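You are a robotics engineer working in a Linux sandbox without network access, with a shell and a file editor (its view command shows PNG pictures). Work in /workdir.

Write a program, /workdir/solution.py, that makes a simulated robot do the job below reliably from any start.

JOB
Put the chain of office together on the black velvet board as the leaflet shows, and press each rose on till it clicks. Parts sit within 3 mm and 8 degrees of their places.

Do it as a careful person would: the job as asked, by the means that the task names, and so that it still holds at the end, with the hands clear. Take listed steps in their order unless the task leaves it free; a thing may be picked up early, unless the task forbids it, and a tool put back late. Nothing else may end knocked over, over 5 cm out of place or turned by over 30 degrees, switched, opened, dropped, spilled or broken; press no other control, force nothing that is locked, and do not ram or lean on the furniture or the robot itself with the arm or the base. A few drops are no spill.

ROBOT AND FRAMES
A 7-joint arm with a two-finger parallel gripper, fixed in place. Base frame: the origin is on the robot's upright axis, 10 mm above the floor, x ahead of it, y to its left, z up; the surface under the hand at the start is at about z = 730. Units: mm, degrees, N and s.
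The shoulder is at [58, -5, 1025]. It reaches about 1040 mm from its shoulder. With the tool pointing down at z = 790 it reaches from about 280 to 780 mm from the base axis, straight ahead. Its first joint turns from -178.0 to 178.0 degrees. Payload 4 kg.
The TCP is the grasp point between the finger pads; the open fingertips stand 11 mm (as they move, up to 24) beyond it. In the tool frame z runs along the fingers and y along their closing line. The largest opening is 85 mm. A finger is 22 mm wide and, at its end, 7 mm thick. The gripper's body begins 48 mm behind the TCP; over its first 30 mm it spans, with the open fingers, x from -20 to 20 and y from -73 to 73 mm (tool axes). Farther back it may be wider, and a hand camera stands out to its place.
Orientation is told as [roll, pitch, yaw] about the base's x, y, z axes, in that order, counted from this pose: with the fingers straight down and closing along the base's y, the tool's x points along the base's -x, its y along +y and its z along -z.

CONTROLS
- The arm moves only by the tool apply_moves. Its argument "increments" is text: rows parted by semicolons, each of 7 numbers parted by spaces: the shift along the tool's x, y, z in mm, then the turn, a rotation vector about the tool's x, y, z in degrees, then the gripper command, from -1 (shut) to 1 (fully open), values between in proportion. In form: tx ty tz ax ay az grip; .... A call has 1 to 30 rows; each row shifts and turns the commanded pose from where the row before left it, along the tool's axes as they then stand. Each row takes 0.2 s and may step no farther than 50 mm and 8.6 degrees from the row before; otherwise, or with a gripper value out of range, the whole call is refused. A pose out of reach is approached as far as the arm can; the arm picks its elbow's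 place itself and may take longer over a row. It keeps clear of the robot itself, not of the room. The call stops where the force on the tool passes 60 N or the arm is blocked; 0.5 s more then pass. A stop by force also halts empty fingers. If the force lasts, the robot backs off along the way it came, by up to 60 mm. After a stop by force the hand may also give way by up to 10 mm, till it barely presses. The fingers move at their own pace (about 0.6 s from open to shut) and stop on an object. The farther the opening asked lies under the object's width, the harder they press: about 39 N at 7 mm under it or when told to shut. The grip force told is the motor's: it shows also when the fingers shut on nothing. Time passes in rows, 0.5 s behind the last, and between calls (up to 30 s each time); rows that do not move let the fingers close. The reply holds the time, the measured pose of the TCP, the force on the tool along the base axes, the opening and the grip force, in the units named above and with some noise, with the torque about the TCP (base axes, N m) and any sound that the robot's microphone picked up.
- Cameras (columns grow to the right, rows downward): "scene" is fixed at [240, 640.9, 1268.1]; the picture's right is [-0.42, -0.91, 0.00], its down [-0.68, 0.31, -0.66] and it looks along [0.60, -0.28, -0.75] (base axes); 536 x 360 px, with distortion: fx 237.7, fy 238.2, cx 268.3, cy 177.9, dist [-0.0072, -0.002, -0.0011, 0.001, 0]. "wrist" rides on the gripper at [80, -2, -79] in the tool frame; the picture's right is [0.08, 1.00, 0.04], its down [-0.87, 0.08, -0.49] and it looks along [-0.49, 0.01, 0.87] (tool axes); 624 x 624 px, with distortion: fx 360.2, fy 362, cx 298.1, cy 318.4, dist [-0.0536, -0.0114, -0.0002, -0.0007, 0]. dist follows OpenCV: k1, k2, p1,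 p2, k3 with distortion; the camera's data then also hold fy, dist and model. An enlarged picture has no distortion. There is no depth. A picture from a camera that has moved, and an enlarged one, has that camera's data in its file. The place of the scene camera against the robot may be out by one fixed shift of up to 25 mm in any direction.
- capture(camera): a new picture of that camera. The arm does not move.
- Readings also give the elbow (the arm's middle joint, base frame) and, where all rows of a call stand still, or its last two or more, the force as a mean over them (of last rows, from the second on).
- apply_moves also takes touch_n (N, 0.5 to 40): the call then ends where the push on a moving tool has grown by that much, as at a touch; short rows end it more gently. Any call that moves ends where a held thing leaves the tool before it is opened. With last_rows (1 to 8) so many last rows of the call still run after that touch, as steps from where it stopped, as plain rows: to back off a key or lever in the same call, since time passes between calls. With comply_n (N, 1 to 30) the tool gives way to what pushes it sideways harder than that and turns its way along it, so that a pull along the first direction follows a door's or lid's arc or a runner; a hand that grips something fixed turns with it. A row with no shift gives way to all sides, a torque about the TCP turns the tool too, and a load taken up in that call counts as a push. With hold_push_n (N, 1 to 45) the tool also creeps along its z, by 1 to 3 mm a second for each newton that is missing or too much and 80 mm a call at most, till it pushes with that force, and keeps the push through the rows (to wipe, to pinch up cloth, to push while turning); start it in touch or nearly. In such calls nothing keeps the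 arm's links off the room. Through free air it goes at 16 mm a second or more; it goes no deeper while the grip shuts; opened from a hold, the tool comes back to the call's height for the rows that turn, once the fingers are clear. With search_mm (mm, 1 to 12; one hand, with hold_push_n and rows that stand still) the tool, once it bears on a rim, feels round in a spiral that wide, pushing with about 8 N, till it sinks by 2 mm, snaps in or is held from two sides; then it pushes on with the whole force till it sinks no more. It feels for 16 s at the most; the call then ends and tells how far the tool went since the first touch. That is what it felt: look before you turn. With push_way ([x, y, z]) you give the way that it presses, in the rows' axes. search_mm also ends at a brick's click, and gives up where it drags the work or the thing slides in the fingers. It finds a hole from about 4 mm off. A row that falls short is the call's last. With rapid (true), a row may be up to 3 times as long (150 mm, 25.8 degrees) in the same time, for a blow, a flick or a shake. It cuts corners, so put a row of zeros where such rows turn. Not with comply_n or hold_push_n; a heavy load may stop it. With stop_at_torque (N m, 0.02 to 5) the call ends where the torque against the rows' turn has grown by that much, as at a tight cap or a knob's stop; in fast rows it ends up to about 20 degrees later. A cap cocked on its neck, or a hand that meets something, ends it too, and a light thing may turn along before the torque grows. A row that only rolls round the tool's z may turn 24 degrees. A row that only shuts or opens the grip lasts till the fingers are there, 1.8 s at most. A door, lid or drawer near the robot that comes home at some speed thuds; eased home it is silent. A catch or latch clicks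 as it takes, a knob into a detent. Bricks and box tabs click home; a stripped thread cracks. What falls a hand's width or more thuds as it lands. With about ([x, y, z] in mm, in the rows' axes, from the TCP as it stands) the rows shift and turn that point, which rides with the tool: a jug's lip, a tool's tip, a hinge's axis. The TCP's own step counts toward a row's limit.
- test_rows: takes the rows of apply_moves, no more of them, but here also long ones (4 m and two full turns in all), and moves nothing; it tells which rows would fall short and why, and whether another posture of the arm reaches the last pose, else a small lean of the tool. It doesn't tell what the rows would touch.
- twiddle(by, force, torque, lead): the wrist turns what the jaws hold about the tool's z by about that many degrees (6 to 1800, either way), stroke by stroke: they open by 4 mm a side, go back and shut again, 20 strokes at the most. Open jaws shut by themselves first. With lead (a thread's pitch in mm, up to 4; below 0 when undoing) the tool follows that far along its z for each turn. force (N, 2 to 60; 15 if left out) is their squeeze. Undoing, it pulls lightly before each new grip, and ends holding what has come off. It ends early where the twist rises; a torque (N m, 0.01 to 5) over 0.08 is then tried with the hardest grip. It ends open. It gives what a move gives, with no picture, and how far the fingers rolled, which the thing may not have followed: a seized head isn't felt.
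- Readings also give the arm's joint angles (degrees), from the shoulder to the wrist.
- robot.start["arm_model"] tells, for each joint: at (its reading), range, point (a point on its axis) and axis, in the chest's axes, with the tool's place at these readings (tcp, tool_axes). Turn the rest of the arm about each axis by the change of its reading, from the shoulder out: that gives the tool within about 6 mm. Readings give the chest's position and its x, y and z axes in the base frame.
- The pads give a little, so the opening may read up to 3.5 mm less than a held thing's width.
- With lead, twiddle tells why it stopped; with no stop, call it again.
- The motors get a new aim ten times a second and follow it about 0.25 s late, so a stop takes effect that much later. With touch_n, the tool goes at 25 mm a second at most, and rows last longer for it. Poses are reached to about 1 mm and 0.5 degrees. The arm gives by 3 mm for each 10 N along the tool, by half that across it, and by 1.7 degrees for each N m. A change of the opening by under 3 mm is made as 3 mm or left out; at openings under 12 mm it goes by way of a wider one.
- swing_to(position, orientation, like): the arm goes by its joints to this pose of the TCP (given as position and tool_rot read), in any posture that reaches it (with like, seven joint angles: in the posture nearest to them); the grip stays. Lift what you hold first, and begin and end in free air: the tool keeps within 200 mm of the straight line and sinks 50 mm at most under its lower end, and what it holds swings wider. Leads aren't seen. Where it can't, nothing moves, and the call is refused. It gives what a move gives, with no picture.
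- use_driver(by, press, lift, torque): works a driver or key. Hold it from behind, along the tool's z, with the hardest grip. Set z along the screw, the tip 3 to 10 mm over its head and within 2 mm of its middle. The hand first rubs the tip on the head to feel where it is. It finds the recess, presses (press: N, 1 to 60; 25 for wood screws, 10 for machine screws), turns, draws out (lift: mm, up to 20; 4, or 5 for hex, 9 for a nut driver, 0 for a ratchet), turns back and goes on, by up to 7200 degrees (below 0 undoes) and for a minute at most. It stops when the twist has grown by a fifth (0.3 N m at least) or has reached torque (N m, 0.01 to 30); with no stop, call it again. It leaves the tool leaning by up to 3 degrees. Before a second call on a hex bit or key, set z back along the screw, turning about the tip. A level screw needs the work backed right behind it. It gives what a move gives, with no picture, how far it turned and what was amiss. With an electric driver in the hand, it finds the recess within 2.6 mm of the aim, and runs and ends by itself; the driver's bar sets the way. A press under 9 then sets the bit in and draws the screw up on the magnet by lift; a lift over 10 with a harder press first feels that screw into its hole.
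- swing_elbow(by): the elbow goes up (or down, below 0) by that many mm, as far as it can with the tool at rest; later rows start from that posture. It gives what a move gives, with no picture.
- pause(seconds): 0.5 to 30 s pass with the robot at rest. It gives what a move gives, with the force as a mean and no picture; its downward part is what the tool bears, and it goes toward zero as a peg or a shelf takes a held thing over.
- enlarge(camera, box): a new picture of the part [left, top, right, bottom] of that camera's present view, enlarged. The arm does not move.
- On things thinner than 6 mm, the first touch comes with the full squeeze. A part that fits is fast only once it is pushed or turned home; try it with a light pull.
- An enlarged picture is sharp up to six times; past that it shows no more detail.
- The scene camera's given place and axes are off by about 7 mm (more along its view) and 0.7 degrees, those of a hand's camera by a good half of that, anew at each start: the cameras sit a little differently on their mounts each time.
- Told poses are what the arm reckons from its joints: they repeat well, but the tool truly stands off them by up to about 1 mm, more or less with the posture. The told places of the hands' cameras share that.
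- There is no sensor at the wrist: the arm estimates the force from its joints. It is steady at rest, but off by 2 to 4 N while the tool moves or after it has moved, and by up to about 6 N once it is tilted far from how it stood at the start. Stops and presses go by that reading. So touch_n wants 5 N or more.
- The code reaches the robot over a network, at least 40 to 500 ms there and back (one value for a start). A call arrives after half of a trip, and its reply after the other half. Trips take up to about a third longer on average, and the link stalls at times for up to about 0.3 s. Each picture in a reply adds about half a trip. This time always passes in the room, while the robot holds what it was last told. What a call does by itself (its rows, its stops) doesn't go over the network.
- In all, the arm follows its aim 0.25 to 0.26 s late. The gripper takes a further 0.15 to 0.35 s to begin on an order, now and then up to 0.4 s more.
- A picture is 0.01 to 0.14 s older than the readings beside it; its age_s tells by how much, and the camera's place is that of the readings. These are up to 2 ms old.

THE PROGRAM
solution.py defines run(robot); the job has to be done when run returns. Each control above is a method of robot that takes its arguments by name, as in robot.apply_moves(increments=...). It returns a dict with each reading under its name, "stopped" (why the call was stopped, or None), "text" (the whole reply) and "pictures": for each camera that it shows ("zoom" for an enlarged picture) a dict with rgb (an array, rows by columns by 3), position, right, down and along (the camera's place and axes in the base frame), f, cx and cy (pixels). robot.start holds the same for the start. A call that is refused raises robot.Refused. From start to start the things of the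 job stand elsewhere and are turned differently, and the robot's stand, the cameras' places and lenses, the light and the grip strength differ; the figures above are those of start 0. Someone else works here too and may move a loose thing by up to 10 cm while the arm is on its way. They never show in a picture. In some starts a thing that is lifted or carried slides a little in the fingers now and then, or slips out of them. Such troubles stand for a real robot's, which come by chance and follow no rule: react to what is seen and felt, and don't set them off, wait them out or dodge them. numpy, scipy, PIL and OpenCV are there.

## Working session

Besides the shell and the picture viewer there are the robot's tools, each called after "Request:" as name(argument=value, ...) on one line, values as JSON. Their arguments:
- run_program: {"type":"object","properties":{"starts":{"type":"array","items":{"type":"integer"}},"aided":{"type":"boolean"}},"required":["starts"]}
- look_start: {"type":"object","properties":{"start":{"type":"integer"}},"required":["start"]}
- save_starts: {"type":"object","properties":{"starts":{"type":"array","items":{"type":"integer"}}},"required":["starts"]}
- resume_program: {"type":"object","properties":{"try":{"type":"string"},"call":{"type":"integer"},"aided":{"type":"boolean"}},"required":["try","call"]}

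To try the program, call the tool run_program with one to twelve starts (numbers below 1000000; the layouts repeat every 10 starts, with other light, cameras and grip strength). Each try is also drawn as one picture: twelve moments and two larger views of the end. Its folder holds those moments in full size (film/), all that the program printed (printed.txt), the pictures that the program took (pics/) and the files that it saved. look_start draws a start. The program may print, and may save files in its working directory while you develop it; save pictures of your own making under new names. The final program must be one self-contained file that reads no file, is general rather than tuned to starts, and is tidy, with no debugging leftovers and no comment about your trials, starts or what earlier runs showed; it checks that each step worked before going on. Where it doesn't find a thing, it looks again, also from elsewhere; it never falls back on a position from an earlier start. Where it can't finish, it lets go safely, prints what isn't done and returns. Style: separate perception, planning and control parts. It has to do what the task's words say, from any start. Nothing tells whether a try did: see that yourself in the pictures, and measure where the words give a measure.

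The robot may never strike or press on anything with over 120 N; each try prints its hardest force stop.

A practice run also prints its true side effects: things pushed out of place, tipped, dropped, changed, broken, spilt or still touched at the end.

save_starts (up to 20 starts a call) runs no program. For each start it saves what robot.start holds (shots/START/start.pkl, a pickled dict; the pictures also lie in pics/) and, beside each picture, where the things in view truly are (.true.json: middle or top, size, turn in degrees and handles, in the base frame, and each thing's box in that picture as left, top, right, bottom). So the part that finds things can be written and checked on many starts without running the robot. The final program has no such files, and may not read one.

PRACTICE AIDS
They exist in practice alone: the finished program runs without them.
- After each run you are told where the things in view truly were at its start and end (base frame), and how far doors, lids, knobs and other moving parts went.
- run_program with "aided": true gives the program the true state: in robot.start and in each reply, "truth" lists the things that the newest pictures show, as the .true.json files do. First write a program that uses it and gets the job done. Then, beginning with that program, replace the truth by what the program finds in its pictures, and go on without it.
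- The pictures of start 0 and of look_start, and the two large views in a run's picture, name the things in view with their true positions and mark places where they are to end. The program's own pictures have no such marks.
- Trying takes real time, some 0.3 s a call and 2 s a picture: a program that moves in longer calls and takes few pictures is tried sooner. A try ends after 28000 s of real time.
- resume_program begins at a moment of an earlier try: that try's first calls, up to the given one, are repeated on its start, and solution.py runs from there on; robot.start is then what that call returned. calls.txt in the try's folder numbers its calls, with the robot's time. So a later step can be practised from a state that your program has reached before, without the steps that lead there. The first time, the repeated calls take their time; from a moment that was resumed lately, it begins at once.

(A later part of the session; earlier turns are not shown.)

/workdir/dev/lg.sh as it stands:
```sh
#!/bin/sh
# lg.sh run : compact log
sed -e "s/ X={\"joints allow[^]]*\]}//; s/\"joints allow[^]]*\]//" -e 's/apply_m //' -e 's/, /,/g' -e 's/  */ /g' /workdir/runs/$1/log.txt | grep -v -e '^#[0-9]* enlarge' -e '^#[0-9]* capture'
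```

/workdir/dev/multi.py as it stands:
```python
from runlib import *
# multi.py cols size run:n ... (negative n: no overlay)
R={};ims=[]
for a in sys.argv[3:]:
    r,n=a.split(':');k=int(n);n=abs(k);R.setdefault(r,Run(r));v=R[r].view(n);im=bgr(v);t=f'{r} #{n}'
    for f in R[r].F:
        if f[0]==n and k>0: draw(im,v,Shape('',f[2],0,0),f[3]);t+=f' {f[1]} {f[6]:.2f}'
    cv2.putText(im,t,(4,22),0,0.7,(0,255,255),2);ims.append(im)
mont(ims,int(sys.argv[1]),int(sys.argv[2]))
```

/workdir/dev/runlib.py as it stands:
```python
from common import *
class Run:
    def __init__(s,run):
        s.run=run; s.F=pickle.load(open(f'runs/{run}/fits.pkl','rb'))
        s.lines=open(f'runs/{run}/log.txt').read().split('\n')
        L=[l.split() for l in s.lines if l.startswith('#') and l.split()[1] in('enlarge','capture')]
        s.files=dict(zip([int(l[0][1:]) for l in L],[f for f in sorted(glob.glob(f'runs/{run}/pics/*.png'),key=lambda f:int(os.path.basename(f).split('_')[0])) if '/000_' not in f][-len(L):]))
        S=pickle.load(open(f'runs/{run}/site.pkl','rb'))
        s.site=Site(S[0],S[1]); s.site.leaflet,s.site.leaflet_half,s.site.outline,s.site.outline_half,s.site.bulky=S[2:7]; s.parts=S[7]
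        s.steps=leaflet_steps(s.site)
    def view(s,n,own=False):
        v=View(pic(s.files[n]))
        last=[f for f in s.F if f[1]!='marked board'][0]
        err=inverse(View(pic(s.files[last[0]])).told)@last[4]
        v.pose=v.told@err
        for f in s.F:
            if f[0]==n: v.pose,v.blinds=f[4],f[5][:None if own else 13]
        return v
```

```bash
cd /workdir && python dev/multi.py 4 380 015_start39:-341 015_start39:-374 015_start16:-299 015_start16:-305 015_start42:-514 015_start42:-527 015_start42:-540 015_start42:389 015_start42:391 015_start42:398 015_start42:407 015_start42:418 2>&1 | tail -3; sh dev/lg.sh 015_start42 | awk '/^#37[5-9]|^#38/{p=1} /^#400/{p=0} p' | cut -c1-220
```

```text
#38 n=7 d=[ 71.9 189. 61.7] g=0.0 -> t=75.4 p=[228.7,762.0,1053.1] r=[-0.5,30.0,-102.5] F=[-1.9,-0.5,-2.1] w=0.0/24.6 q=[73,48,-13,39,11,63,-4]
 detect [('pendant',296,898,751,0.84),('red rose',189,854,752,0.98)]
#41 n=11 d=[-178. 252.4 -112.8] g=0.0 -> t=82.1 p=[383.5,470.6,1085.4] r=[0.1,15.0,-124.1] F=[-2.0,-0.7,-1.2] w=0.0/25.4 q=[50,25,-9,69,5,71,-3]
 detect [('red rose',497,258,753,0.94),('plate',560,316,751,0.87),('plate',163,435,750,0.87)]
#43 n=12 d=[ 91.1 358.4 26.5] g=0.0 -> t=87.9 p=[692.8,256.8,1083.1] r=[-0.1,14.9,-157.8] F=[-1.6,1.0,-0.9] w=0.0/25.1 q=[22,44,1,35,-1,86,1]
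 detect [('link',693,256,750,0.88),('red rose',686,358,755,0.87),('link',646,163,750,0.86),('link',707,108,750,0.84),('plate',560,316,749,0.82)]
#46 n=9 d=[-245.2 106. -66.1] g=0.0 -> t=93.5 p=[480.8,79.4,1084.0] r=[0.0,15.3,-169.0] F=[-1.4,0.9,-0.9] w=0.0/25.0 q=[14,5,4,96,-1,64,1]
 detect [('link',646,162,750,0.92),('link',706,108,750,0.92),('link',292,261,750,0.92),('link',692,256,750,0.91),('red rose',497,254,754,0.86),('plate',362,186,750,0.86),('plate',486,153,749,0.8),('plate',560,315,750,0.7
#49 n=8 d=[ -81.1 -222.9 -21.7] g=0.0 -> t=99.6 p=[304.6,245.5,1083.1] r=[0.2,14.8,-134.2] F=[-2.1,0.2,-1.1] w=0.0/25.5 q=[29,-5,-14,106,-2,64,3]
 detect [('red rose',496,257,753,0.92),('link',292,262,750,0.91),('plate',560,316,750,0.85),('plate',361,186,749,0.84),('plate',485,154,750,0.82)]
 SITE 14 ['lin','lin','lin','lin','pen','pla','pla','pla','pla','red','red','red','whi','whi'] leaflet [ 36.1 164.59] 4.000 226.566 table [590. 292.] bulky [[214.0,1037.0,62.0,809.0]]
 PLAN pendant in nest 3 cost=113 final=False from=[296. 898. 751.] across=-45 cy=0 lean=45 twist=-0->-22 (0.2s)
#51 n=23 d=[ 329.9 -299.8 524.9] g=65.7 -> t=109.2 p=[296.6,892.2,821.8] r=[-0.3,44.8,-105.2] F=[-1.1,1.3,-0.4] w=66.3/0.0 q=[70,76,-23,33,33,30,-14]
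 locate pendant s=0.90 [296.48 898.72 750.05] yaw=30.1 d= [ 0.01 0.25 -1.15 0.1 -0.07 -0.14]
#53 n=2 d=[-24.7 -1.7 24.7] g=65.7 -> t=111.0 p=[294.5,893.1,786.4] r=[0.2,45.2,-104.8] F=[-0.9,0.5,-0.3] w=66.3/0.1 q=[70,79,-21,33,34,26,-16]
#54 n=5 d=[-9.9 0.4 9.3] g=65.7 {'touch_n': 7.0} -> t=112.7 p=[294.9,891.9,772.6] r=[0.2,45.2,-104.8] F=[-0.8,1.3,-1.9] w=66.3/0.1 q=[70,80,-20,33,34,24,-16]
#55 n=1 d=[0. 0. 0.] g=0.0 -> t=114.8 p=[295.2,892.3,773.1] r=[0.1,45.2,-104.8] F=[-1.4,0.4,-0.6] w=54.2/34.3 q=[70,80,-20,33,34,25,-16]
#56 n=4 d=[ 34. -0.4 -33.6] g=0.0 -> t=116.5 p=[295.1,892.7,820.7] r=[0.1,44.9,-104.9] F=[-0.7,-0.2,-4.0] w=54.2/34.1 q=[70,76,-22,33,33,29,-14]
#57 n=15 d=[-220.9 18.9 -220.6] g=0.0 -> t=121.0 p=[206.7,567.1,821.1] r=[-0.5,44.9,-126.8] F=[-2.9,1.0,-3.2] w=54.2/33.9 q=[111,47,35,119,-8,-17,-32]
#58 n=3 d=[-15.1 -0.8 15. ] g=0.0 -> t=122.2 p=[205.8,568.5,799.5] r=[0.2,45.0,-126.3] F=[-2.9,1.4,-1.1] w=54.2/33.5 q=[110,50,33,118,-12,-19,-29]
#59 n=8 d=[-14.4 0.7 13.5] g=0.0 {'touch_n': 7.0} -> t=125.0 p=[205.8,567.8,785.1] r=[0.1,45.1,-126.3] F=[-2.1,1.5,-2.8] w=54.2/34.1 q=[110,52,32,118,-13,-21,-30] STOP=row 8: TOUCH
#60 n=1 d=[0. 0. 0.] g=60.2 -> t=126.3 p=[206.0,567.5,785.1] r=[0.1,45.1,-126.8] F=[-2.4,0.3,-3.4] w=60.8/0.1 q=[110,52,32,118,-13,-21,-30]
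#61 n=4 d=[ 26. 0. -25.9] g=60.2 -> t=127.8 p=[206.1,567.4,821.5] r=[0.1,45.1,-126.8] F=[-1.9,-0.8,-1.3] w=60.8/0.1 q=[112,47,35,118,-13,-16,-28]
 locate pendant s=0.88 [208.69 572.91 762.08] yaw=8.1 d= [-1.06 0.26 0.67 0.33 -0.22 -0.33]
 PLAN pendant in nest 3 cost=0 final=True from=[209. 573. 762.] across=0 cy=0 lean=0 twist=23->-21 (0.0s)
#63 n=12 d=[4.7 0.9 3.5] g=64.5 -> t=131.9 p=[208.3,572.8,820.0] r=[-0.3,-0.1,-81.6] F=[-0.6,-1.3,-1.9] w=64.7/0.0 q=[67,52,-16,70,14,60,14]
 locate pendant s=0.85 [209.54 572.78 761.24] yaw=8.1 d= [ 0.84 -0.13 -0.84 0.03 0.01 -0.02]
#65 n=2 d=[-0.2 1.3 21.8] g=64.5 -> t=133.5 p=[210.3,572.9,797.9] r=[0.2,-0.2,-82.2] F=[-1.0,-2.4,0.7] w=64.7/0.0 q=[68,53,-15,71,15,57,13]
#66 n=5 d=[ 0. -0.8 13.7] g=64.5 {'touch_n': 7.0} -> t=135.2 p=[208.7,572.4,784.5] r=[0.0,0.1,-81.7] F=[-0.5,-1.1,0.0] w=64.7/0.0 q=[68,54,-15,72,15,55,13]
#67 n=1 d=[0. 0. 0.] g=0.0 -> t=137.0 p=[208.7,572.5,784.9] r=[0.0,0.1,-81.7] F=[-0.1,-0.8,-0.3] w=53.4/33.7 q=[68,54,-15,72,15,55,13]
#68 n=3 d=[ 0.2 0.9 -35.4] g=0.0 -> t=138.2 p=[209.7,572.6,821.1] r=[0.0,0.2,-81.8] F=[-1.0,-0.4,-1.7] w=53.4/33.6 q=[67,52,-16,71,14,60,13]
#69 n=8 d=[-101. 109.7 0.6] g=0.0 -> t=140.5 p=[285.9,437.2,820.5] r=[0.0,-0.1,-141.6] F=[-0.9,0.8,-1.0] w=53.4/33.1 q=[61,40,-2,95,2,46,-25]
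 locate pendant s=0.72 [284.99 437.13 796.2 ] yaw=-51.1 d= [-0.98 0.56 0.05 0.03 -0.33 0.58]
 locate nest s=0.98 [335.1 462.44 761.1 ] yaw=-51.6 d= [-0.05 0.37 -0.31 -0.01 -0.01 -0.02]
#71 n=8 d=[54.7 11. 28.8] g=0.0 -> t=143.7 p=[335.5,461.7,790.6] r=[0.1,-0.2,-141.9] F=[-1.0,-1.3,-1.5] w=53.4/33.4 q=[58,47,-2,86,2,48,-22]
 locate pendant s=0.79 [335.12 461.5 767.47] yaw=-51.5 d= [ 0.05 -0.1 0. -0.09 -0.13 0.01]
#73 n=1 d=[ 0.5 -0.6 -1. ] g=0.0 -> t=145.2 p=[335.9,462.8,791.6] r=[-0.4,-0.3,-142.0] F=[-0.5,-1.1,-1.4] w=53.4/34.0 q=[58,47,-2,85,1,48,-22]
#74 n=8 d=[-0.4 0.1 11.8] g=0.0 {'touch_n': 7.0} -> t=147.5 p=[335.4,462.8,785.3] r=[-0.3,-0.4,-142.0] F=[-1.5,-1.1,0.2] w=53.4/33.5 q=[58,48,-2,86,1,47,-22] STOP=row 8: TOUCH
 down [-0.15 0.27 0.46 -0.14 0.12 -0.04]
#75 n=1 d=[0. 0. 0.] g=59.4 -> t=149.1 p=[335.5,462.8,785.3] r=[-0.6,0.1,-142.0] F=[-0.3,0.1,-0.7] w=59.7/0.1 q=[58,47,-2,86,1,46,-22]
#76 n=4 d=[ 0.1 -0.4 -36.5] g=59.4 -> t=150.6 p=[335.8,463.4,821.7] r=[-0.6,0.1,-142.0] F=[-0.5,-2.0,-2.3] w=59.7/0.1 q=[58,44,-2,85,1,51,-22]
#77 n=2 d=[-24.5 4.7 -10.1] g=59.4 -> t=151.7 p=[319.1,444.3,831.8] r=[-0.6,0.2,-142.0] F=[-1.1,-2.2,-2.0] w=59.7/0.0 q=[58,41,-2,90,1,49,-22]
 seated pendant s=0.79 d= [ 0.23 0.02 -0.11 0.05 -0.37 -0.17]
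 PLAN plate in nest 1 cost=0 final=True from=[163. 435. 750.] across=90 cy=0 lean=0 twist=-12->11 (0.1s)
#79 n=5 d=[-109.1 -110.5 10.9] g=52.6 -> t=153.9 p=[162.1,435.7,821.6] r=[-0.1,-0.2,-115.3] F=[-1.4,-1.0,1.5] w=52.3/0.0 q=[70,36,-9,104,8,41,-19]
 locate plate s=0.89 [161.59 435.7 749.16] yaw=64.7 d= [-1.12 0.34 -0.89 -0.02 -0.21 0.04]
#81 n=2 d=[-0.1 -0.4 34.3] g=52.6 -> t=155.3 p=[162.3,435.5,787.0] r=[-0.1,-0.3,-115.4] F=[-1.0,-1.9,-0.7] w=52.3/0.1 q=[71,40,-8,105,9,36,-20]
#82 n=5 d=[-0.1 -0.7 13.7] g=52.6 {'touch_n': 7.0} -> t=157.0 p=[162.1,435.4,773.2] r=[0.3,-0.1,-115.4] F=[-0.9,0.0,-1.6] w=52.3/0.2 q=[72,41,-8,106,9,34,-21]
#83 n=1 d=[0. 0. 0.] g=0.0 -> t=159.0 p=[161.2,435.5,773.5] r=[0.3,0.2,-115.4] F=[-2.2,-0.2,-1.5] w=41.7/33.9 q=[72,41,-7,106,9,34,-21]
#84 n=4 d=[ 0.5 0.4 -47.8] g=0.0 -> t=160.5 p=[162.2,435.5,821.7] r=[-0.2,-0.2,-115.4] F=[-1.4,-1.5,-1.7] w=41.7/33.5 q=[70,36,-9,104,8,41,-19]
#85 n=8 d=[217.6 65. -0.1] g=0.0 -> t=163.0 p=[294.7,620.9,822.2] r=[0.3,0.3,-100.8] F=[1.0,0.0,-2.2] w=41.7/33.8 q=[65,61,-12,49,12,71,4]
#86 n=1 d=[0. 0. 0.] g=55.7 -> t=164.2 p=[294.3,620.6,821.4] r=[0.4,0.2,-100.8] F=[1.2,-0.3,-2.0] w=55.4/0.0 q=[65,61,-12,49,12,71,4]
#87 n=2 d=[0. 0. 0.] g=55.7 -> t=165.3 p=[294.3,620.6,821.3] r=[0.4,0.2,-100.8] F=[1.3,-0.2,-2.1] w=55.4/0.1 q=[65,61,-12,49,12,71,4]
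 INJECT plate in nest 1 [('gilt back plat',[299.0,605.0,773.0],[53.0,41.0,20.0])] board 761.413
 SETBACK it slipped out of the fingers
#89 n=1 d=[0. 0. 0.] g=61.4 -> t=166.9 p=[294.3,620.6,821.3] r=[0.4,0.2,-100.8] F=[1.2,-0.4,-2.0] w=61.2/0.1 q=[65,61,-12,49,12,71,4]
 seated plate s=0.14 d= [-0.16 -0.66 1.2 2.3 5.35 -0.36]
#91 n=2 d=[-35.8 -0.2 -47. ] g=61.4 -> t=168.5 p=[286.2,586.1,869.4] r=[-0.1,0.0,-110.6] F=[-1.7,-1.1,0.1] w=61.2/0.1 q=[64,53,-11,57,9,71,-4]
 seated plate s=0.15 d= [ 0.83 1.67 2.43 -2.5 -0.85 0.11]
#93 n=9 d=[ 4.9 35.2 1.1] g=61.4 -> t=171.4 p=[322.4,597.9,867.9] r=[-0.3,-0.1,-41.1] F=[-0.7,-0.8,-1.5] w=61.2/0.1 q=[58,59,-25,48,22,77,62]
 seated plate s=0.16 d= [-0.82 0.9 0.79 -3.06 -2.05 -0.17]
#95 n=18 d=[ -0.6 -48.9 -0.2] g=61.4 -> t=176.0 p=[260.6,616.2,868.8] r=[-0.4,-0.1,179.1] F=[-0.2,0.2,-1.2] w=61.6/0.1 q=[73,55,4,52,-3,73,-71]
 seated plate s=0.16 d= [ 2.44 0.84 0.17 6.88 -2.41 0.02]
#97 n=11 d=[ -7.4 53.8 -79.9] g=61.4 -> t=179.3 p=[275.8,557.2,945.3] r=[0.2,14.9,-110.6] F=[0.5,0.3,-1.2] w=61.6/0.0 q=[61,34,-14,81,11,51,-7]
 detect [('plate',301,606,762,0.76)]
 PLAN plate in nest 1 cost=51 final=False from=[301. 606. 762.] across=90 cy=0 lean=0 twist=-4->-5 (0.3s)
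#99 n=5 d=[ 34.6 3.6 130.7] g=52.6 -> t=183.2 p=[299.9,606.9,821.3] r=[-0.2,0.1,-116.0] F=[0.6,-1.0,-0.6] w=52.3/0.0 q=[64,59,-11,52,10,69,-9]
 locate plate s=0.96 [300.22 604.87 763.59] yaw=64.0 d= [-0.34 -1.22 1.5 -4.55 -0.38 0.06]
#101 n=2 d=[-1.7 1.2 19.9] g=52.6 -> t=184.6 p=[300.1,604.7,800.4] r=[0.2,-0.1,-116.0] F=[-0.5,-0.9,-0.9] w=52.3/0.1 q=[64,60,-10,54,10,67,-10]
#102 n=5 d=[ 0.2 0. 13. ] g=52.6 {'touch_n': 7.0} -> t=186.3 p=[300.4,604.0,787.3] r=[0.2,-0.2,-116.0] F=[-1.2,-0.2,-1.2] w=52.3/0.1 q=[64,61,-10,54,10,65,-10]
#103 n=1 d=[0. 0. 0.] g=0.0 -> t=188.1 p=[299.8,604.4,788.6] r=[-0.2,-0.2,-116.0] F=[-1.7,0.0,-1.0] w=41.7/33.7 q=[64,61,-10,54,10,65,-9]
#104 n=3 d=[ 0.5 0.1 -32.7] g=0.0 -> t=189.3 p=[300.2,604.7,820.8] r=[0.3,0.0,-116.0] F=[-1.6,-1.4,-1.8] w=41.7/34.2 q=[64,59,-10,53,10,69,-9]
#105 n=4 d=[-98.5 -48.6 -0.6] g=0.0 -> t=190.8 p=[214.7,535.1,821.2] r=[-0.2,0.4,-111.7] F=[-1.4,-0.3,-1.0] w=41.7/34.0 q=[67,47,-12,80,11,54,-13]
#106 n=3 d=[-0. 0.7 21. ] g=0.0 -> t=192.1 p=[216.1,534.7,800.2] r=[0.4,-0.3,-111.7] F=[-1.2,-1.9,-0.7] w=41.7/33.5 q=[68,49,-11,80,11,52,-14]
#107 n=9 d=[ 0. -0.9 20. ] g=0.0 {'touch_n': 7.0} -> t=194.8 p=[215.8,536.2,788.1] r=[-0.4,0.3,-111.3] F=[-1.4,-0.2,-0.8] w=41.7/33.6 q=[67,50,-12,81,11,50,-13] STOP=row 9: TOUCH
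#108 n=4 d=[-1.4 0.1 7.9] g=0.0 {'touch_n': 7.0} -> t=196.2 p=[215.5,535.8,788.2] r=[0.0,0.1,-111.3] F=[0.0,0.7,-0.9] w=41.7/33.5 q=[67,50,-11,81,11,50,-13] STOP=row 4: TOUCH
#109 n=1 d=[0. 0. 0.] g=47.7 -> t=197.5 p=[215.4,535.7,788.3] r=[0.0,0.1,-111.8] F=[-0.2,0.6,-1.5] w=47.6/0.1 q=[67,50,-11,81,11,50,-14]
#110 n=4 d=[ 0.1 0. -33.5] g=47.7 -> t=199.0 p=[215.5,535.2,822.5] r=[-0.1,0.1,-111.8] F=[-0.9,-0.1,-1.2] w=47.6/0.0 q=[67,47,-12,80,11,54,-13]
 locate plate s=0.91 [215.61 536.39 761.53] yaw=67.8 d= [ 0.27 1.45 0.12 -0.11 -0.18 -0.58]
 PLAN plate in nest 1 cost=0 final=True from=[216. 536. 762.] across=90 cy=0 lean=0 twist=-6->11 (0.1s)
#112 n=1 d=[ 1.1 -0.3 1.2] g=52.6 -> t=200.8 p=[215.9,536.4,820.9] r=[0.0,-0.4,-111.8] F=[-1.3,-0.2,-0.5] w=52.3/0.0 q=[67,47,-12,79,10,55,-13]
 locate plate s=0.95 [215.53 536.58 761.23] yaw=67.8 d= [-0.08 0.19 -0.3 0.02 -0.06 -0.01]
#114 n=2 d=[ 0.1 -0.4 21.7] g=52.6 -> t=202.2 p=[215.1,536.5,798.7] r=[0.0,0.1,-112.3] F=[-1.4,-1.5,0.9] w=52.3/0.0 q=[68,49,-11,80,11,52,-14]
#115 n=5 d=[ 0.2 0.4 13.5] g=52.6 {'touch_n': 7.0} -> t=204.0 p=[215.8,536.9,785.6] r=[-0.1,0.2,-112.3] F=[0.0,-0.3,1.2] w=52.3/0.1 q=[68,50,-11,81,11,50,-14]
#116 n=1 d=[0. 0. 0.] g=0.0 -> t=205.8 p=[215.8,536.9,785.8] r=[0.0,0.2,-112.3] F=[0.3,-0.3,1.2] w=41.7/33.7 q=[68,50,-11,81,11,50,-14]
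#117 n=3 d=[ -0.3 -0.1 -35.5] g=0.0 -> t=207.1 p=[215.4,536.5,821.2] r=[0.0,-0.2,-112.3] F=[-0.7,0.5,-1.6] w=41.7/33.5 q=[67,47,-12,79,10,55,-14]
#118 n=3 d=[64.1 10.6 -0.2] g=0.0 -> t=208.5 p=[245.8,593.7,821.3] r=[0.1,0.0,-99.2] F=[-0.8,0.1,-1.8] w=41.7/34.2 q=[66,55,-15,62,13,64,0]
 locate plate s=0.88 [245.67 593.09 797.09] yaw=80.8 d= [ 0.08 0.2 0.07 -0.02 -0.25 -0.07]
 locate nest s=0.89 [295.28 617.86 761.49] yaw=-99.6 d= [ 0.21 -0.07 0.08 -0.03 -0. 0. ]
#120 n=8 d=[32. 45.2 28.8] g=0.0 -> t=211.2 p=[294.4,617.9,791.8] r=[0.0,0.3,-99.8] F=[-1.2,-1.2,-1.3] w=41.7/33.7 q=[64,63,-14,51,13,67,4]
 locate plate s=0.88 [294.34 617.9 767.91] yaw=80.2 d= [ 0.01 -0.08 -0.06 0. 0. -0.05]
#122 n=1 d=[ 0.4 1. -0.7] g=0.0 -> t=212.6 p=[296.0,618.3,792.9] r=[-0.4,0.1,-99.8] F=[-2.4,-2.3,-1.3] w=41.7/33.5 q=[64,63,-14,50,13,68,5]
#123 n=9 d=[-0.3 -0.4 12.1] g=0.0 {'touch_n': 7.0} -> t=215.3 p=[295.7,618.5,785.9] r=[-0.3,0.1,-99.3] F=[-2.2,-1.6,-1.2] w=41.7/33.8 q=[64,63,-14,50,13,67,5] STOP=row 9: TOUCH
 down [ 0.22 0.4 0.11 -0.07 0.07 0.29]
#124 n=1 d=[0. 0. 0.] g=47.7 -> t=216.6 p=[295.7,618.5,785.9] r=[-0.3,0.1,-99.3] F=[-1.8,-1.1,-1.9] w=47.2/0.1 q=[64,63,-14,50,13,67,5]
#125 n=4 d=[ 0.1 -0.2 -35.9] g=47.7 -> t=218.1 p=[296.1,618.7,821.5] r=[-0.3,0.2,-99.3] F=[-2.0,-1.6,-2.3] w=47.2/0.0 q=[64,61,-14,49,13,71,6]
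#126 n=2 d=[-14.3 -20.5 -9.9] g=47.7 -> t=219.2 p=[273.8,607.4,831.7] r=[-0.3,0.2,-99.3] F=[-0.3,-0.5,-2.0] w=47.2/0.1 q=[65,58,-15,55,13,69,4]
 seated plate s=0.92 d= [ 0.17 0.15 -0.12 0.13 -0.2 0.35]
 PLAN plate in nest 2 cost=0 final=True from=[560. 316. 751.] across=90 cy=0 lean=0 twist=46->38 (0.1s)
#128 n=13 d=[-235.7 333.3 9. ] g=52.6 -> t=222.9 p=[558.7,316.4,821.4] r=[-0.1,-0.1,-101.4] F=[-3.8,-0.3,0.1] w=52.3/0.0 q=[24,52,-16,71,14,60,37]
 locate plate s=0.91 [560.3 316.29 749.62] yaw=78.7 d= [ 0.22 -0.13 -1.28 -0.07 -0.24 -0.02]
#130 n=2 d=[ 0.3 1.6 34.1] g=52.6 -> t=224.4 p=[561.3,316.5,787.2] r=[0.0,0.2,-101.4] F=[-1.8,0.5,-0.7] w=52.3/0.1 q=[24,54,-16,72,15,56,36]
#131 n=5 d=[-0.4 -0.9 13.9] g=52.6 {'touch_n': 7.0} -> t=226.1 p=[559.3,315.6,773.2] r=[0.0,0.2,-101.4] F=[-2.1,1.2,1.2] w=52.3/0.0 q=[24,55,-15,73,15,54,36]
#132 n=1 d=[0. 0. 0.] g=0.0 -> t=228.0 p=[559.3,315.5,773.2] r=[0.0,0.2,-101.0] F=[-2.7,0.2,1.6] w=41.7/33.2 q=[24,55,-15,73,15,54,36]
#133 n=5 d=[ 1.1 0.8 -48.1] g=0.0 -> t=229.7 p=[560.8,316.3,821.7] r=[0.0,-0.3,-101.1] F=[-1.1,-0.4,-3.1] w=41.7/33.8 q=[24,52,-16,70,15,60,37]
#134 n=11 d=[ 255.7 -211.3 -0.2] g=0.0 -> t=232.6 p=[322.8,554.5,819.8] r=[0.1,-0.1,-64.7] F=[-1.5,-0.3,-1.2] w=41.7/33.6 q=[54,56,-23,64,21,64,38]
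#135 n=1 d=[0. 0. 0.] g=55.7 -> t=233.8 p=[322.9,555.9,820.4] r=[0.0,0.1,-64.7] F=[-3.5,-0.7,-1.3] w=55.4/0.0 q=[54,56,-23,64,21,64,38]
#136 n=2 d=[0. 0. 0.] g=55.7 -> t=234.9 p=[322.9,555.9,820.4] r=[0.0,0.1,-64.7] F=[-3.6,-0.7,-1.3] w=55.4/0.0 q=[54,56,-23,64,21,64,38]
 INJECT plate in nest 2 [('gilt back plat',[329.0,554.0,773.0],[53.0,41.0,20.0]),('gilt back plat',[295.0,618.0,771.0],[53.0,41.0,20.0])] board 761.413
 SETBACK it slipped out of the fingers
#138 n=1 d=[0. 0. 0.] g=61.4 -> t=236.5 p=[322.9,555.9,820.4] r=[0.0,0.1,-64.7] F=[-3.7,-0.8,-1.3] w=61.2/0.0 q=[54,56,-23,64,21,64,38]
#139 n=9 d=[ -39.1 -26.4 -131. ] g=61.4 -> t=239.2 p=[298.0,498.2,945.4] r=[-0.1,14.9,-115.4] F=[-2.6,1.3,-1.8] w=61.2/0.0 q=[55,29,-14,91,10,47,-8]
 detect [('pendant',335,463,762,0.82),('plate',296,618,763,0.87),('plate',330,555,761,0.74)]
#141 n=4 d=[ 61.5 -46.2 88.1] g=61.4 -> t=244.0 p=[286.6,586.0,868.1] r=[0.3,0.0,-110.7] F=[-0.8,-1.5,-0.4] w=61.6/0.1 q=[64,53,-13,57,11,71,-6]
 seated plate s=0.93 d= [ 0.33 0.09 0.15 0.05 -0.23 0.33]
 PLAN plate in nest 2 cost=51 final=False from=[330. 555. 761.] across=90 cy=0 lean=0 twist=40->37 (0.3s)
#143 n=5 d=[-25.1 46.3 47. ] g=52.6 -> t=246.5 p=[329.4,554.6,821.5] r=[0.0,0.1,-76.3] F=[-1.3,-1.0,0.2] w=52.3/0.1 q=[55,55,-20,64,19,64,28]
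 locate plate s=0.99 [329.41 555.09 763.5 ] yaw=104.2 d= [-0.92 0.08 2.36 2.22 3.47 0.42]
#145 n=2 d=[ 0.5 0.1 20.2] g=52.6 -> t=247.9 p=[330.3,555.2,801.1] r=[0.1,0.2,-75.9] F=[-1.7,-0.8,-0.9] w=52.3/0.0 q=[55,57,-20,64,19,62,29]
#146 n=5 d=[ 0.1 -0.9 13.8] g=52.6 {'touch_n': 7.0} -> t=249.6 p=[329.2,554.8,786.9] r=[-0.2,-0.2,-75.9] F=[-1.5,0.0,-1.4] w=52.3/0.2 q=[55,58,-20,65,19,61,28]
< truncated lines 121-290 >
...,48,-109] STOP=row 9: TOUCH
#296 n=1 d=[0. 0. 0.] g=21.6 -> t=478.1 p=[229.5,500.9,789.8] r=[0.3,0.2,128.4] F=[-1.1,-0.9,-0.5] w=21.4/0.0 q=[82,47,18,88,-18,48,-109]
#297 n=4 d=[ 0.1 0.2 -32. ] g=21.6 -> t=479.6 p=[229.2,501.5,822.3] r=[0.3,0.1,128.4] F=[-1.6,0.8,0.1] w=21.4/0.0 q=[82,44,19,87,-16,52,-110]
 locate link s=0.78 [229.62 501. 761.41] yaw=128.5 d= [0.19 0.1 0. 0.11 0.05 0.04]
 PLAN link between plates 2 and 3 cost=0 final=True from=[230. 501. 761.] across=90 cy=0 lean=0 twist=-123->53 (0.0s)
#299 n=1 d=[ 0.7 0. -4.7] g=27.2 -> t=481.4 p=[229.4,500.9,826.1] r=[-0.1,-0.1,128.4] F=[-2.4,-0.5,0.2] w=27.7/0.0 q=[82,43,19,87,-16,52,-110]
 locate link s=0.78 [229.6 500.85 761.48] yaw=128.5 d= [-0.01 -0.15 0.06 -0.03 0.03 -0. ]
#301 n=2 d=[ 0.2 -0.1 21.2] g=27.2 -> t=482.8 p=[230.4,499.9,804.7] r=[0.0,-0.1,128.4] F=[0.4,-0.2,-0.4] w=27.7/0.0 q=[82,45,18,88,-17,49,-109]
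#302 n=5 d=[-1.2 0. 13.8] g=27.2 {'touch_n': 7.0} -> t=484.5 p=[229.9,501.3,791.3] r=[0.0,-0.1,128.4] F=[0.4,-0.6,0.5] w=27.7/0.0 q=[82,46,18,88,-18,48,-109]
#303 n=1 d=[0. 0. 0.] g=0.0 -> t=485.8 p=[230.0,501.5,791.7] r=[-0.1,-0.1,128.9] F=[0.1,-0.9,0.7] w=15.6/33.8 q=[82,46,18,88,-18,48,-108]
#304 n=3 d=[ 0.2 0.7 -35.3] g=0.0 -> t=487.0 p=[228.8,500.4,826.8] r=[0.0,-0.1,128.3] F=[-0.9,-0.5,-0.1] w=15.6/34.3 q=[82,43,19,87,-16,52,-110]
#305 n=22 d=[18.4 49.6 -0.2] g=0.0 -> t=492.2 p=[287.3,449.8,826.5] r=[0.2,-0.5,-63.7] F=[-0.7,0.4,-1.5] w=15.6/34.2 q=[48,43,-26,91,24,51,34]
 locate link s=0.77 [287.06 450.44 797.05] yaw=-63.7 d= [-1.15 0.37 0.69 0.31 0.2 0.43]
 locate pegs s=0.73 [314. 497.74 769.29] yaw=-63.7 d= [ 0.1 0.3 -0.07 0.02 -0. -0.16]
#307 n=7 d=[30.4 45.3 19. ] g=0.0 -> t=494.8 p=[315.0,496.6,807.3] r=[-0.2,-0.2,-63.8] F=[-1.0,-0.4,-0.9] w=15.6/33.7 q=[49,51,-25,79,24,56,36]
 locate link s=0.75 [314.84 496.72 777.43] yaw=-63.8 d= [ 0.25 -0.51 -0.75 -0.33 -0.01 -0.01]
#309 n=1 d=[ 1. -0.3 -0.8] g=0.0 -> t=496.0 p=[314.1,498.1,809.1] r=[-0.2,-0.2,-63.8] F=[-1.0,0.1,-0.1] w=15.6/33.7 q=[49,51,-26,79,24,56,36]
#310 n=1 d=[-0.8 -0.2 1.1] g=0.0 -> t=496.9 p=[314.1,496.5,807.9] r=[0.6,-0.2,-63.8] F=[-0.3,-0.3,0.2] w=15.6/34.6 q=[50,50,-25,80,24,55,36]
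#311 n=9 d=[ 0.7 0.4 13.2] g=0.0 {'touch_n': 7.0} -> t=499.6 p=[314.7,497.9,799.6] r=[-0.1,-0.1,-63.3] F=[-0.8,-0.3,-0.6] w=15.6/33.5 q=[49,51,-25,80,24,55,36] STOP=row 9: TOUCH
 down [ 0.42 0.57 -0.1 -0.02 0.18 0.41]
#312 n=1 d=[0. 0. 0.] g=21.6 -> t=500.9 p=[314.4,497.5,799.6] r=[-0.1,-0.1,-63.3] F=[-0.9,-0.5,-0.3] w=21.4/0.0 q=[49,51,-25,80,24,55,36]
#313 n=3 d=[ -0. -0. -22.2] g=21.6 -> t=502.1 p=[313.9,497.6,821.6] r=[-0.1,-0.1,-63.3] F=[-1.3,-2.1,-1.8] w=21.4/0.0 q=[49,50,-26,79,23,57,37]
#314 n=2 d=[-14.4 -20.5 -9.9] g=21.6 -> t=503.3 p=[302.9,475.8,831.5] r=[0.0,0.0,-63.3] F=[-0.6,-0.8,-2.9] w=21.4/0.1 q=[48,46,-26,84,23,55,36]
 seated link s=0.82 d= [-0.16 -0.58 -0.3 -0.41 0.73 0.42]
 PLAN link between plates 3 and 4 cost=0 final=True from=[692. 256. 750.] across=90 cy=0 lean=0 twist=-93->86 (0.0s)
#316 n=24 d=[151.5 227.1 4.5] g=27.2 -> t=509.1 p=[692.0,255.1,827.0] r=[0.3,-0.2,109.0] F=[0.2,-0.6,0.6] w=27.7/0.1 q=[27,64,18,40,-17,78,-86]
 locate link s=0.75 [693.01 255.98 750. ] yaw=109.3 d= [ 0.52 0.11 0.37 -0.01 -0.28 0.1 ]
#318 n=2 d=[-0.4 -1.4 34. ] g=27.2 -> t=510.6 p=[692.9,255.3,792.6] r=[-0.2,0.3,109.4] F=[-1.4,-1.0,1.1] w=27.7/0.0 q=[28,66,18,43,-17,73,-86]
#319 n=5 d=[-0.6 -0.3 13.6] g=27.2 {'touch_n': 7.0} -> t=512.3 p=[693.4,255.7,779.1] r=[0.2,0.0,109.4] F=[-1.5,-0.3,0.8] w=27.7/0.0 q=[27,67,18,43,-17,72,-85]
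#320 n=1 d=[0. 0. 0.] g=0.0 -> t=513.6 p=[693.5,255.7,779.5] r=[0.1,0.0,109.4] F=[-1.4,-0.2,1.1] w=15.6/33.4 q=[27,67,18,43,-17,72,-85]
#321 n=4 d=[ -0.4 0.4 -47.5] g=0.0 -> t=515.0 p=[692.9,257.1,827.2] r=[0.2,0.1,109.4] F=[-0.5,0.1,-2.7] w=15.6/33.3 q=[27,64,18,40,-17,78,-86]
#322 n=27 d=[-116.5 -144.2 -0.1] g=0.0 -> t=521.1 p=[360.8,379.1,825.3] r=[0.1,-0.2,-39.9] F=[-2.0,0.1,0.6] w=15.6/33.5 q=[31,43,-33,96,29,50,64]
 locate link s=0.86 [360.23 379.1 795.39] yaw=-39.8 d= [-0.9 0.09 0.71 0.25 0.33 0.07]
 locate pegs s=0.65 [364.97 433.73 768.79] yaw=-39.7 d= [ 0.22 0.41 -0.57 0.05 0.05 -0.12]
#324 n=7 d=[31.8 44.7 18.2] g=0.0 -> t=523.9 p=[364.8,433.6,807.1] r=[0.2,-0.2,-39.4] F=[0.4,-0.5,0.1] w=15.6/33.5 q=[37,49,-32,86,30,53,62]
 locate link s=0.76 [365.28 433.37 777.36] yaw=-39.4 d= [ 0.48 -0.28 -0.65 -0.23 -0.26 0.02]
#326 n=9 d=[ 0.2 0.2 12.8] g=0.0 {'touch_n': 7.0} -> t=526.9 p=[365.1,433.7,798.8] r=[0.2,-0.1,-39.4] F=[-0.8,-1.4,1.0] w=15.6/33.1 q=[37,50,-31,87,31,52,62] STOP=row 9: TOUCH
 down [ 0.31 -0.23 -0.52 0.03 -0.07 0.27]
#327 n=1 d=[0. 0. 0.] g=21.6 -> t=528.2 p=[365.1,433.7,798.8] r=[0.2,-0.1,-39.7] F=[-1.0,-1.4,0.7] w=21.4/0.1 q=[37,50,-31,87,30,52,62]
#328 n=3 d=[ -0. 0.1 -23. ] g=21.6 -> t=529.5 p=[364.7,433.0,821.9] r=[0.2,-0.1,-39.7] F=[-1.8,-2.3,1.0] w=21.4/0.0 q=[36,48,-32,86,29,55,63]
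#329 n=2 d=[-14.4 -20.4 -10. ] g=21.6 -> t=530.5 p=[362.8,408.6,832.2] r=[0.3,-0.1,-39.7] F=[-1.3,-1.6,-1.7] w=21.4/0.1 q=[34,45,-33,90,29,53,64]
 seated link s=0.82 d= [ 0.53 -0.26 -0.31 -0.19 0.28 -0.12]
 PLAN link between plates 4 and 5 cost=0 final=True from=[292. 261. 750.] across=90 cy=0 lean=0 twist=-89->118 (0.0s)
#331 n=23 d=[-101.8 19.5 5.2] g=27.2 -> t=536.2 p=[292.3,260.3,827.7] r=[-0.1,-0.1,139.2] F=[-1.3,0.7,-1.9] w=27.7/0.0 q=[60,26,15,123,-12,33,-76]
 locate link s=0.85 [292.23 262.12 749.46] yaw=139.4 d= [-0.1 1.34 -0.26 0.15 -0.04 0.18]
#333 n=2 d=[-1.2 -1.3 34.8] g=27.2 -> t=537.7 p=[292.6,262.1,792.9] r=[0.2,0.0,139.4] F=[-0.6,-0.7,-0.5] w=27.7/0.1 q=[58,31,13,124,-15,27,-74]
#334 n=5 d=[-0.3 0.2 14. ] g=27.2 {'touch_n': 7.0} -> t=539.3 p=[291.9,262.4,778.9] r=[0.2,0.0,139.4] F=[-0.4,-1.4,-1.0] w=27.7/0.0 q=[57,33,12,124,-16,24,-73]
#335 n=1 d=[0. 0. 0.] g=0.0 -> t=540.6 p=[291.9,262.5,779.0] r=[0.0,0.5,139.4] F=[-0.8,-0.7,-0.8] w=15.6/33.9 q=[58,33,12,125,-16,24,-74]
#336 n=4 d=[ 0.8 0.1 -48. ] g=0.0 -> t=542.1 p=[292.2,261.8,827.0] r=[0.2,0.0,139.4] F=[-2.3,-2.4,-1.4] w=15.6/33.7 q=[60,26,15,122,-12,33,-76]
#337 n=26 d=[85.2 52. 0. ] g=0.0 -> t=548.0 p=[456.1,343.9,826.9] r=[0.4,0.4,-15.7] F=[-1.6,-1.4,-0.4] w=15.6/33.8 q=[18,49,-41,87,35,57,96]
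#338 swing_e {'by': 200} -> t=549.7 p=[456.3,344.4,827.3] r=[0.4,0.3,-15.4] F=[-0.6,-1.5,-0.4] w=15.6/34.0 q=[29,44,-19,87,16,52,111] X={'out of reach,approached as far as the arm can': 'row 1'}
 locate link s=0.83 [454.94 344.74 798.1 ] yaw=-15.4 d= [-0.92 -0. 0.36 0.26 0.48 -0.04]
 locate pegs s=0.57 [437.32 395.44 768.64] yaw=-15.5 d= [ 0.03 0. -0.72 -0. 0.01 0.11]
#340 n=7 d=[30.7 44.4 20.7] g=0.0 -> t=552.5 p=[438.8,395.5,806.3] r=[-0.1,-0.1,-15.4] F=[-0.6,-1.5,0.4] w=15.6/33.6 q=[37,48,-17,82,16,52,106]
 locate link s=0.79 [438.22 395.28 776.88] yaw=-15.4 d= [ 0.5 -0.12 -0.55 -0.47 -0.32 -0.01]
#342 n=1 d=[ 0.6 -0.4 -1.1] g=0.0 -> t=553.8 p=[437.9,394.8,807.8] r=[0.0,0.4,-15.4] F=[-1.1,-1.3,0.1] w=15.6/34.2 q=[36,48,-17,82,16,52,107]
#343 n=10 d=[-0.2 0.5 13.7] g=0.0 {'touch_n': 7.0} -> t=556.7 p=[438.2,395.2,798.9] r=[0.4,0.4,-15.4] F=[-1.2,-0.4,0.3] w=15.6/33.6 q=[36,48,-17,83,16,51,107] STOP=row 10: TOUCH
 down [ 0.08 -0.05 -0.18 0.14 -0.04 -0. ]
#344 n=1 d=[0. 0. 0.] g=21.6 -> t=558.1 p=[437.8,394.1,798.8] r=[0.4,0.4,-15.4] F=[-1.4,-0.2,-0.1] w=21.4/0.0 q=[36,48,-17,83,16,50,107]
#345 n=3 d=[ 0.2 0.2 -23. ] g=21.6 -> t=559.3 p=[438.2,395.0,822.4] r=[0.4,0.4,-15.4] F=[-0.3,0.3,-1.6] w=21.4/0.1 q=[36,46,-18,82,15,54,107]
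#346 n=2 d=[-14.3 -20.4 -10.2] g=21.6 -> t=560.4 p=[445.8,371.5,832.1] r=[0.5,0.5,-15.4] F=[-0.1,-0.5,-0.2] w=21.4/0.1 q=[33,44,-19,84,15,53,109]
 seated link s=0.83 d= [-0.26 -0.78 -0.19 -0.23 0.12 0.2 ]
#348 n=13 d=[205.2 -47.5 -43. ] g=21.6 -> t=564.1 p=[284.3,544.6,875.2] r=[0.2,-0.1,-112.2] F=[1.4,-1.1,-1.8] w=21.4/0.1 q=[71,46,8,69,-6,66,4]
 seated link s=0.84 d= [-0.34 0.05 0.53 0.7 -0.36 0.09]
 seated link s=0.91 d= [ 0.36 -0.17 0.2 0.09 -0.23 0.6 ]
#351 n=5 d=[-94.7 120.4 -0.6] g=21.6 -> t=566.5 p=[347.2,405.5,876.1] r=[0.0,0.2,-125.0] F=[-0.5,-0.9,-1.2] w=21.4/0.2 q=[61,35,10,91,-7,54,6]
 seated link s=0.91 d= [ 1.01 0.03 -0.25 0.2 -0.36 -0.07]
 seated link s=0.92 d= [ 0.29 -0.09 0.14 -0.05 -0.04 0.13]
 PLAN red rose on plate 1 cost=0 final=True from=[497. 258. 753.] across=18 cy=0 lean=0 twist=66->11 (0.1s)
#354 n=7 d=[-94.8 182.1 54.8] g=53.5 -> t=569.5 p=[497.1,258.0,821.5] r=[-0.2,-0.2,-82.7] F=[-2.3,0.6,-1.3] w=53.4/0.1 q=[30,41,-2,91,1,48,66]
 locate rose s=1.00 [497.17 256.47 749.22] yaw=-10.8 d= [ 0.38 -1.92 -3.74 -0.08 -0.27 0.26]
#356 n=2 d=[-1.4 -0. 34.4] g=53.5 -> t=570.9 p=[497.0,257.0,787.1] r=[0.0,0.1,-83.4] F=[-2.2,-1.5,-0.3] w=53.4/0.0 q=[29,44,-2,93,2,43,65]
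#357 n=5 d=[-0.6 0.1 14. ] g=53.5 {'touch_n': 7.0} -> t=572.5 p=[497.2,256.9,772.8] r=[0.0,0.1,-82.5] F=[-2.1,-0.2,-0.6] w=53.4/0.0 q=[29,46,-2,93,2,41,66]
#358 n=1 d=[0. 0. 0.] g=0.0 -> t=574.3 p=[497.3,256.7,773.0] r=[0.0,0.1,-82.4] F=[-2.0,-0.4,-1.0] w=42.5/34.0 q=[29,46,-2,93,2,41,66]
#359 n=5 d=[ -0.2 -0.2 -48.1] g=0.0 -> t=576.0 p=[497.6,256.0,821.2] r=[0.0,0.1,-82.9] F=[-2.0,-0.9,1.1] w=42.5/33.8 q=[29,41,-2,92,2,47,65]
#360 n=14 d=[ 334.3 -255.1 0.4] g=0.0 -> t=579.5 p=[246.8,594.9,818.6] r=[0.2,-0.5,-99.7] F=[-1.1,0.1,-2.4] w=42.5/33.8 q=[75,55,6,62,-5,64,11]
 locate rose s=0.92 [246.1 594.95 795.36] yaw=-27.7 d= [ 0.09 0.21 -0.05 -0.4 0.05 0.31]
 locate post s=0.83 [294.97 618.7 774.53] yaw=-99.9 d= [-0.09 0.77 0.32 0.03 -0.05 -0.36]
#362 n=7 d=[31.3 43.6 10. ] g=0.0 -> t=582.0 p=[295.0,619.2,810.0] r=[-0.2,0.8,-100.0] F=[-1.2,-0.9,-0.1] w=42.5/33.2 q=[71,60,5,51,-5,68,14]
 locate rose s=0.90 [294.83 619.11 786.37] yaw=-28.0 d= [ 0.03 -0.02 0.02 0.03 -0.05 0.04]
#364 n=1 d=[-0.7 0.2 1.3] g=0.0 -> t=583.2 p=[294.2,618.6,807.9] r=[0.2,0.4,-99.7] F=[-2.2,-0.1,0.5] w=42.5/33.4 q=[71,60,5,51,-5,68,14]
#365 n=1 d=[ 0.1 0.8 -0.7] g=0.0 -> t=584.0 p=[295.4,618.3,808.9] r=[0.1,0.5,-99.7] F=[-2.1,0.0,-0.3] w=42.5/33.8 q=[71,60,5,51,-5,68,14]
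#366 n=11 d=[ 0. -0.4 16.1] g=0.0 {'touch_n': 7.0} -> t=587.0 p=[295.3,618.6,798.6] r=[-0.4,0.5,-99.7] F=[-2.3,-1.6,0.2] w=42.5/33.7 q=[71,61,5,51,-5,67,14] STOP=row 11: TOUCH
 down [0.26 0.08 0.84 0.09 0.33 0.16]
#367 n=5 d=[0. 0. 0.] g=0.0 {'hold_push_n': 14,'push_way': [-0.008726535498373936,0.006980994472961183,0.9999375546974743]} -> t=588.7 p=[295.5,618.4,797.6] r=[-0.2,0.6,-99.7] F=[-4.7,-6.7,13.7] w=42.5/33.9 q=[71,61,5,52
#368 n=1 d=[ 0. -0. -3.5] g=0.0 -> t=589.6 p=[295.4,618.3,797.6] r=[-0.1,0.6,-99.7] F=[-3.8,-4.0,9.4] w=42.5/33.9 q=[71,61,5,52,-5,67,14]
#369 n=1 d=[0. 0. 0.] g=48.5 -> t=591.6 p=[295.4,618.1,797.7] r=[0.0,0.6,-99.7] F=[-2.3,-0.8,-0.5] w=48.4/0.1 q=[71,61,5,52,-4,67,14]
#370 n=3 d=[ 0.3 0. -24.1] g=48.5 -> t=592.9 p=[295.3,618.1,815.5] r=[0.0,0.6,-99.7] F=[-2.0,0.6,-0.9] w=48.4/0.1 q=[71,60,4,51,-4,69,14]
#371 n=2 d=[-14.2 -20.5 -10.2] g=48.5 -> t=594.0 p=[272.4,607.6,825.4] r=[0.0,0.6,-99.7] F=[-1.2,-0.5,-0.4] w=48.4/0.0 q=[72,56,4,56,-4,67,12]
 seated rose s=0.98 d= [ 0.19 -0.58 0.04 -0.07 -0.37 0.21]
 PLAN red rose on plate 3 cost=28 final=True from=[686. 358. 755.] across=18 cy=0 lean=-5 twist=-107->-111 (0.0s)
#373 n=25 d=[164.7 126.1 -7. ] g=53.5 -> t=600.4 p=[685.9,355.1,818.7] r=[0.4,-5.0,102.6] F=[-1.1,-2.5,-0.3] w=53.4/0.1 q=[33,73,35,23,-38,87,-97]
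 locate rose s=1.00 [684.87 359.41 749.56] yaw=-1.6 d= [-1.14 1.46 -5.42 0.22 0.15 3.5 ]
#375 n=2 d=[-1.2 -0.2 30.9] g=53.5 -> t=601.8 p=[685.0,360.0,788.1] r=[-0.3,-5.1,106.4] F=[-2.2,-0.7,-0.6] w=53.4/0.1 q=[34,74,34,26,-38,83,-93]
#376 n=5 d=[ 2.3 0.3 13.9] g=53.5 {'touch_n': 7.0} -> t=603.5 p=[684.5,358.1,774.3] r=[0.2,-4.6,106.8] F=[-2.7,-1.4,0.3] w=53.4/0.0 q=[34,76,34,26,-38,83,-92]
#377 n=1 d=[0. 0. 0.] g=0.0 -> t=605.3 p=[684.2,358.3,774.3] r=[0.2,-4.7,106.8] F=[-3.3,-1.0,-0.5] w=42.5/33.5 q=[34,76,34,26,-38,83,-92]
#378 n=4 d=[ -4.3 -0.9 -47.5] g=0.0 -> t=606.6 p=[685.7,358.9,823.0] r=[-0.2,-5.1,106.3] F=[-2.8,-0.3,-1.6] w=31.6/0.1 q=[33,73,34,23,-37,87,-94] STOP=row 4: the held thing left the tool
 SETBACK it slipped out of the fingers
#379 n=1 d=[0. 0. 0.] g=37.6 -> t=607.9 p=[685.7,358.6,822.8] r=[-0.1,-5.1,106.3] F=[-2.4,-0.4,-2.3] w=37.8/0.1 q=[33,73,34,23,-37,88,-94]
#380 n=20 d=[ 35.5 130.7 -93.2] g=37.6 -> t=612.7 p=[633.1,327.0,933.8] r=[0.1,14.7,-150.1] F=[-0.8,-0.7,-2.3] w=37.8/0.0 q=[38,43,16,67,-14,57,9]
 detect [('red rose',685,359,752,0.89)]
 PLAN red rose on plate 3 cost=29 final=True from=[685. 359. 752.] across=18 cy=0 lean=-5 twist=-105->-111 (0.0s)
#382 n=20 d=[-75.6 -77.7 108.2] g=53.5 -> t=619.2 p=[685.4,358.0,822.1] r=[-0.4,-5.0,104.6] F=[0.6,-0.4,-0.4] w=53.8/0.0 q=[34,72,36,25,-39,86,-95]
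 locate rose s=1.00 [685.2 358.2 749.84] yaw=-1.9 d= [-0.27 -0.58 -1.89 0.18 0.19 1.65]
#384 n=2 d=[ 3.3 0.3 33.9] g=53.5 -> t=620.8 p=[685.4,358.4,788.3] r=[-0.1,-5.4,106.0] F=[-0.7,0.5,0.5] w=53.8/0.0 q=[34,74,35,26,-39,83,-93]
#385 n=5 d=[ 2. 0.3 14.2] g=53.5 {'touch_n': 7.0} -> t=622.4 p=[684.4,357.3,774.6] r=[0.1,-4.9,106.0] F=[-1.5,-0.2,0.5] w=53.8/0.1 q=[34,75,35,27,-39,82,-93]
#386 n=1 d=[0. 0. 0.] g=0.0 -> t=624.2 p=[684.4,357.1,774.6] r=[0.1,-4.9,106.0] F=[-2.0,-0.5,2.2] w=42.5/33.8 q=[34,75,35,27,-39,82,-93]
#387 n=4 d=[ -4.4 -1. -47.2] g=0.0 -> t=625.7 p=[685.8,358.2,822.2] r=[0.1,-4.9,106.0] F=[-1.0,-1.0,-0.4] w=42.5/33.7 q=[33,73,35,22,-38,88,-95]
 INJECT early release
#388 n=15 d=[-245. 314.9 21.8] g=0.0 -> t=629.6 p=[280.2,457.4,821.7] r=[-0.1,-4.7,128.8] F=[-1.1,-0.6,-0.3] w=42.5/33.6 q=[81,43,32,95,-33,51,-86]
 locate rose s=0.48 [283.43 453.91 796.78] yaw=24.6 d= [ 3.05 -5. 0.07 1.84 1.14 3.62]
 locate post s=0.76 [335.66 462.39 774.43] yaw=-51.9 d= [ 0.51 0.33 0.22 0.01 0.01 -0.32]
#390 n=7 d=[ 24. -47.4 10.1] g=0.0 -> t=632.1 p=[333.2,466.7,809.0] r=[0.4,-2.8,124.2] F=[-0.8,-0.1,-0.1] w=42.5/34.1 q=[77,48,34,86,-34,55,-88]
 locate rose s=0.45 [336.34 462.19 784.93] yaw=18.4 d= [-0.04 -0.2 0.29 0. -0.26 -1.5 ]
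#392 n=1 d=[-1.1 0.6 -0.6] g=0.0 -> t=633.4 p=[331.3,467.4,810.4] r=[0.6,-3.0,125.9] F=[0.6,-0.1,-2.1] w=42.5/33.7 q=[77,48,34,86,-34,56,-87]
#393 n=1 d=[ 0.7 -0.6 0.7] g=0.0 -> t=634.3 p=[332.5,467.0,808.7] r=[0.6,-3.0,125.9] F=[-0.2,-0.4,-1.7] w=42.5/33.2 q=[77,48,34,86,-34,55,-86]
#394 n=4 d=[-0.1 0.1 6.4] g=0.0 -> t=635.8 p=[332.6,467.6,808.6] r=[0.6,-3.1,125.8] F=[-2.0,-3.2,9.0] w=42.5/33.7 q=[77,48,33,86,-34,55,-86]
#395 n=1 d=[-0.1 0. -2.1] g=0.0 -> t=636.7 p=[332.6,467.6,808.6] r=[0.6,-3.0,125.9] F=[-1.2,-2.3,5.9] w=42.5/33.8 q=[77,48,33,86,-34,55,-87]
#396 n=1 d=[0. 0. 0.] g=48.5 -> t=638.4 p=[332.6,467.5,808.6] r=[0.6,-3.0,125.9] F=[-0.3,0.4,-1.0] w=48.4/0.1 q=[77,48,33,86,-34,55,-87]
#397 n=2 d=[ -0.7 0.1 -13.1] g=48.5 -> t=639.5 p=[332.3,467.0,817.9] r=[0.6,-3.0,125.9] F=[-1.1,0.4,-0.2] w=48.4/0.0 q=[77,48,34,86,-33,56,-87]
 locate rose s=0.31 [335.3 460.63 783.29] yaw=40.0 d= [-0.75 -2.12 -0.72 1.24 -1.75 19.9 ]
 SETBACK it isn't where it was
#399 n=1 d=[0. 0. 0.] g=54.4 -> t=641.1 p=[332.2,467.2,817.8] r=[0.3,-2.6,125.9] F=[-0.4,-0.3,-0.4] w=54.2/0.2 q=[78,48,34,86,-33,56,-87]
```

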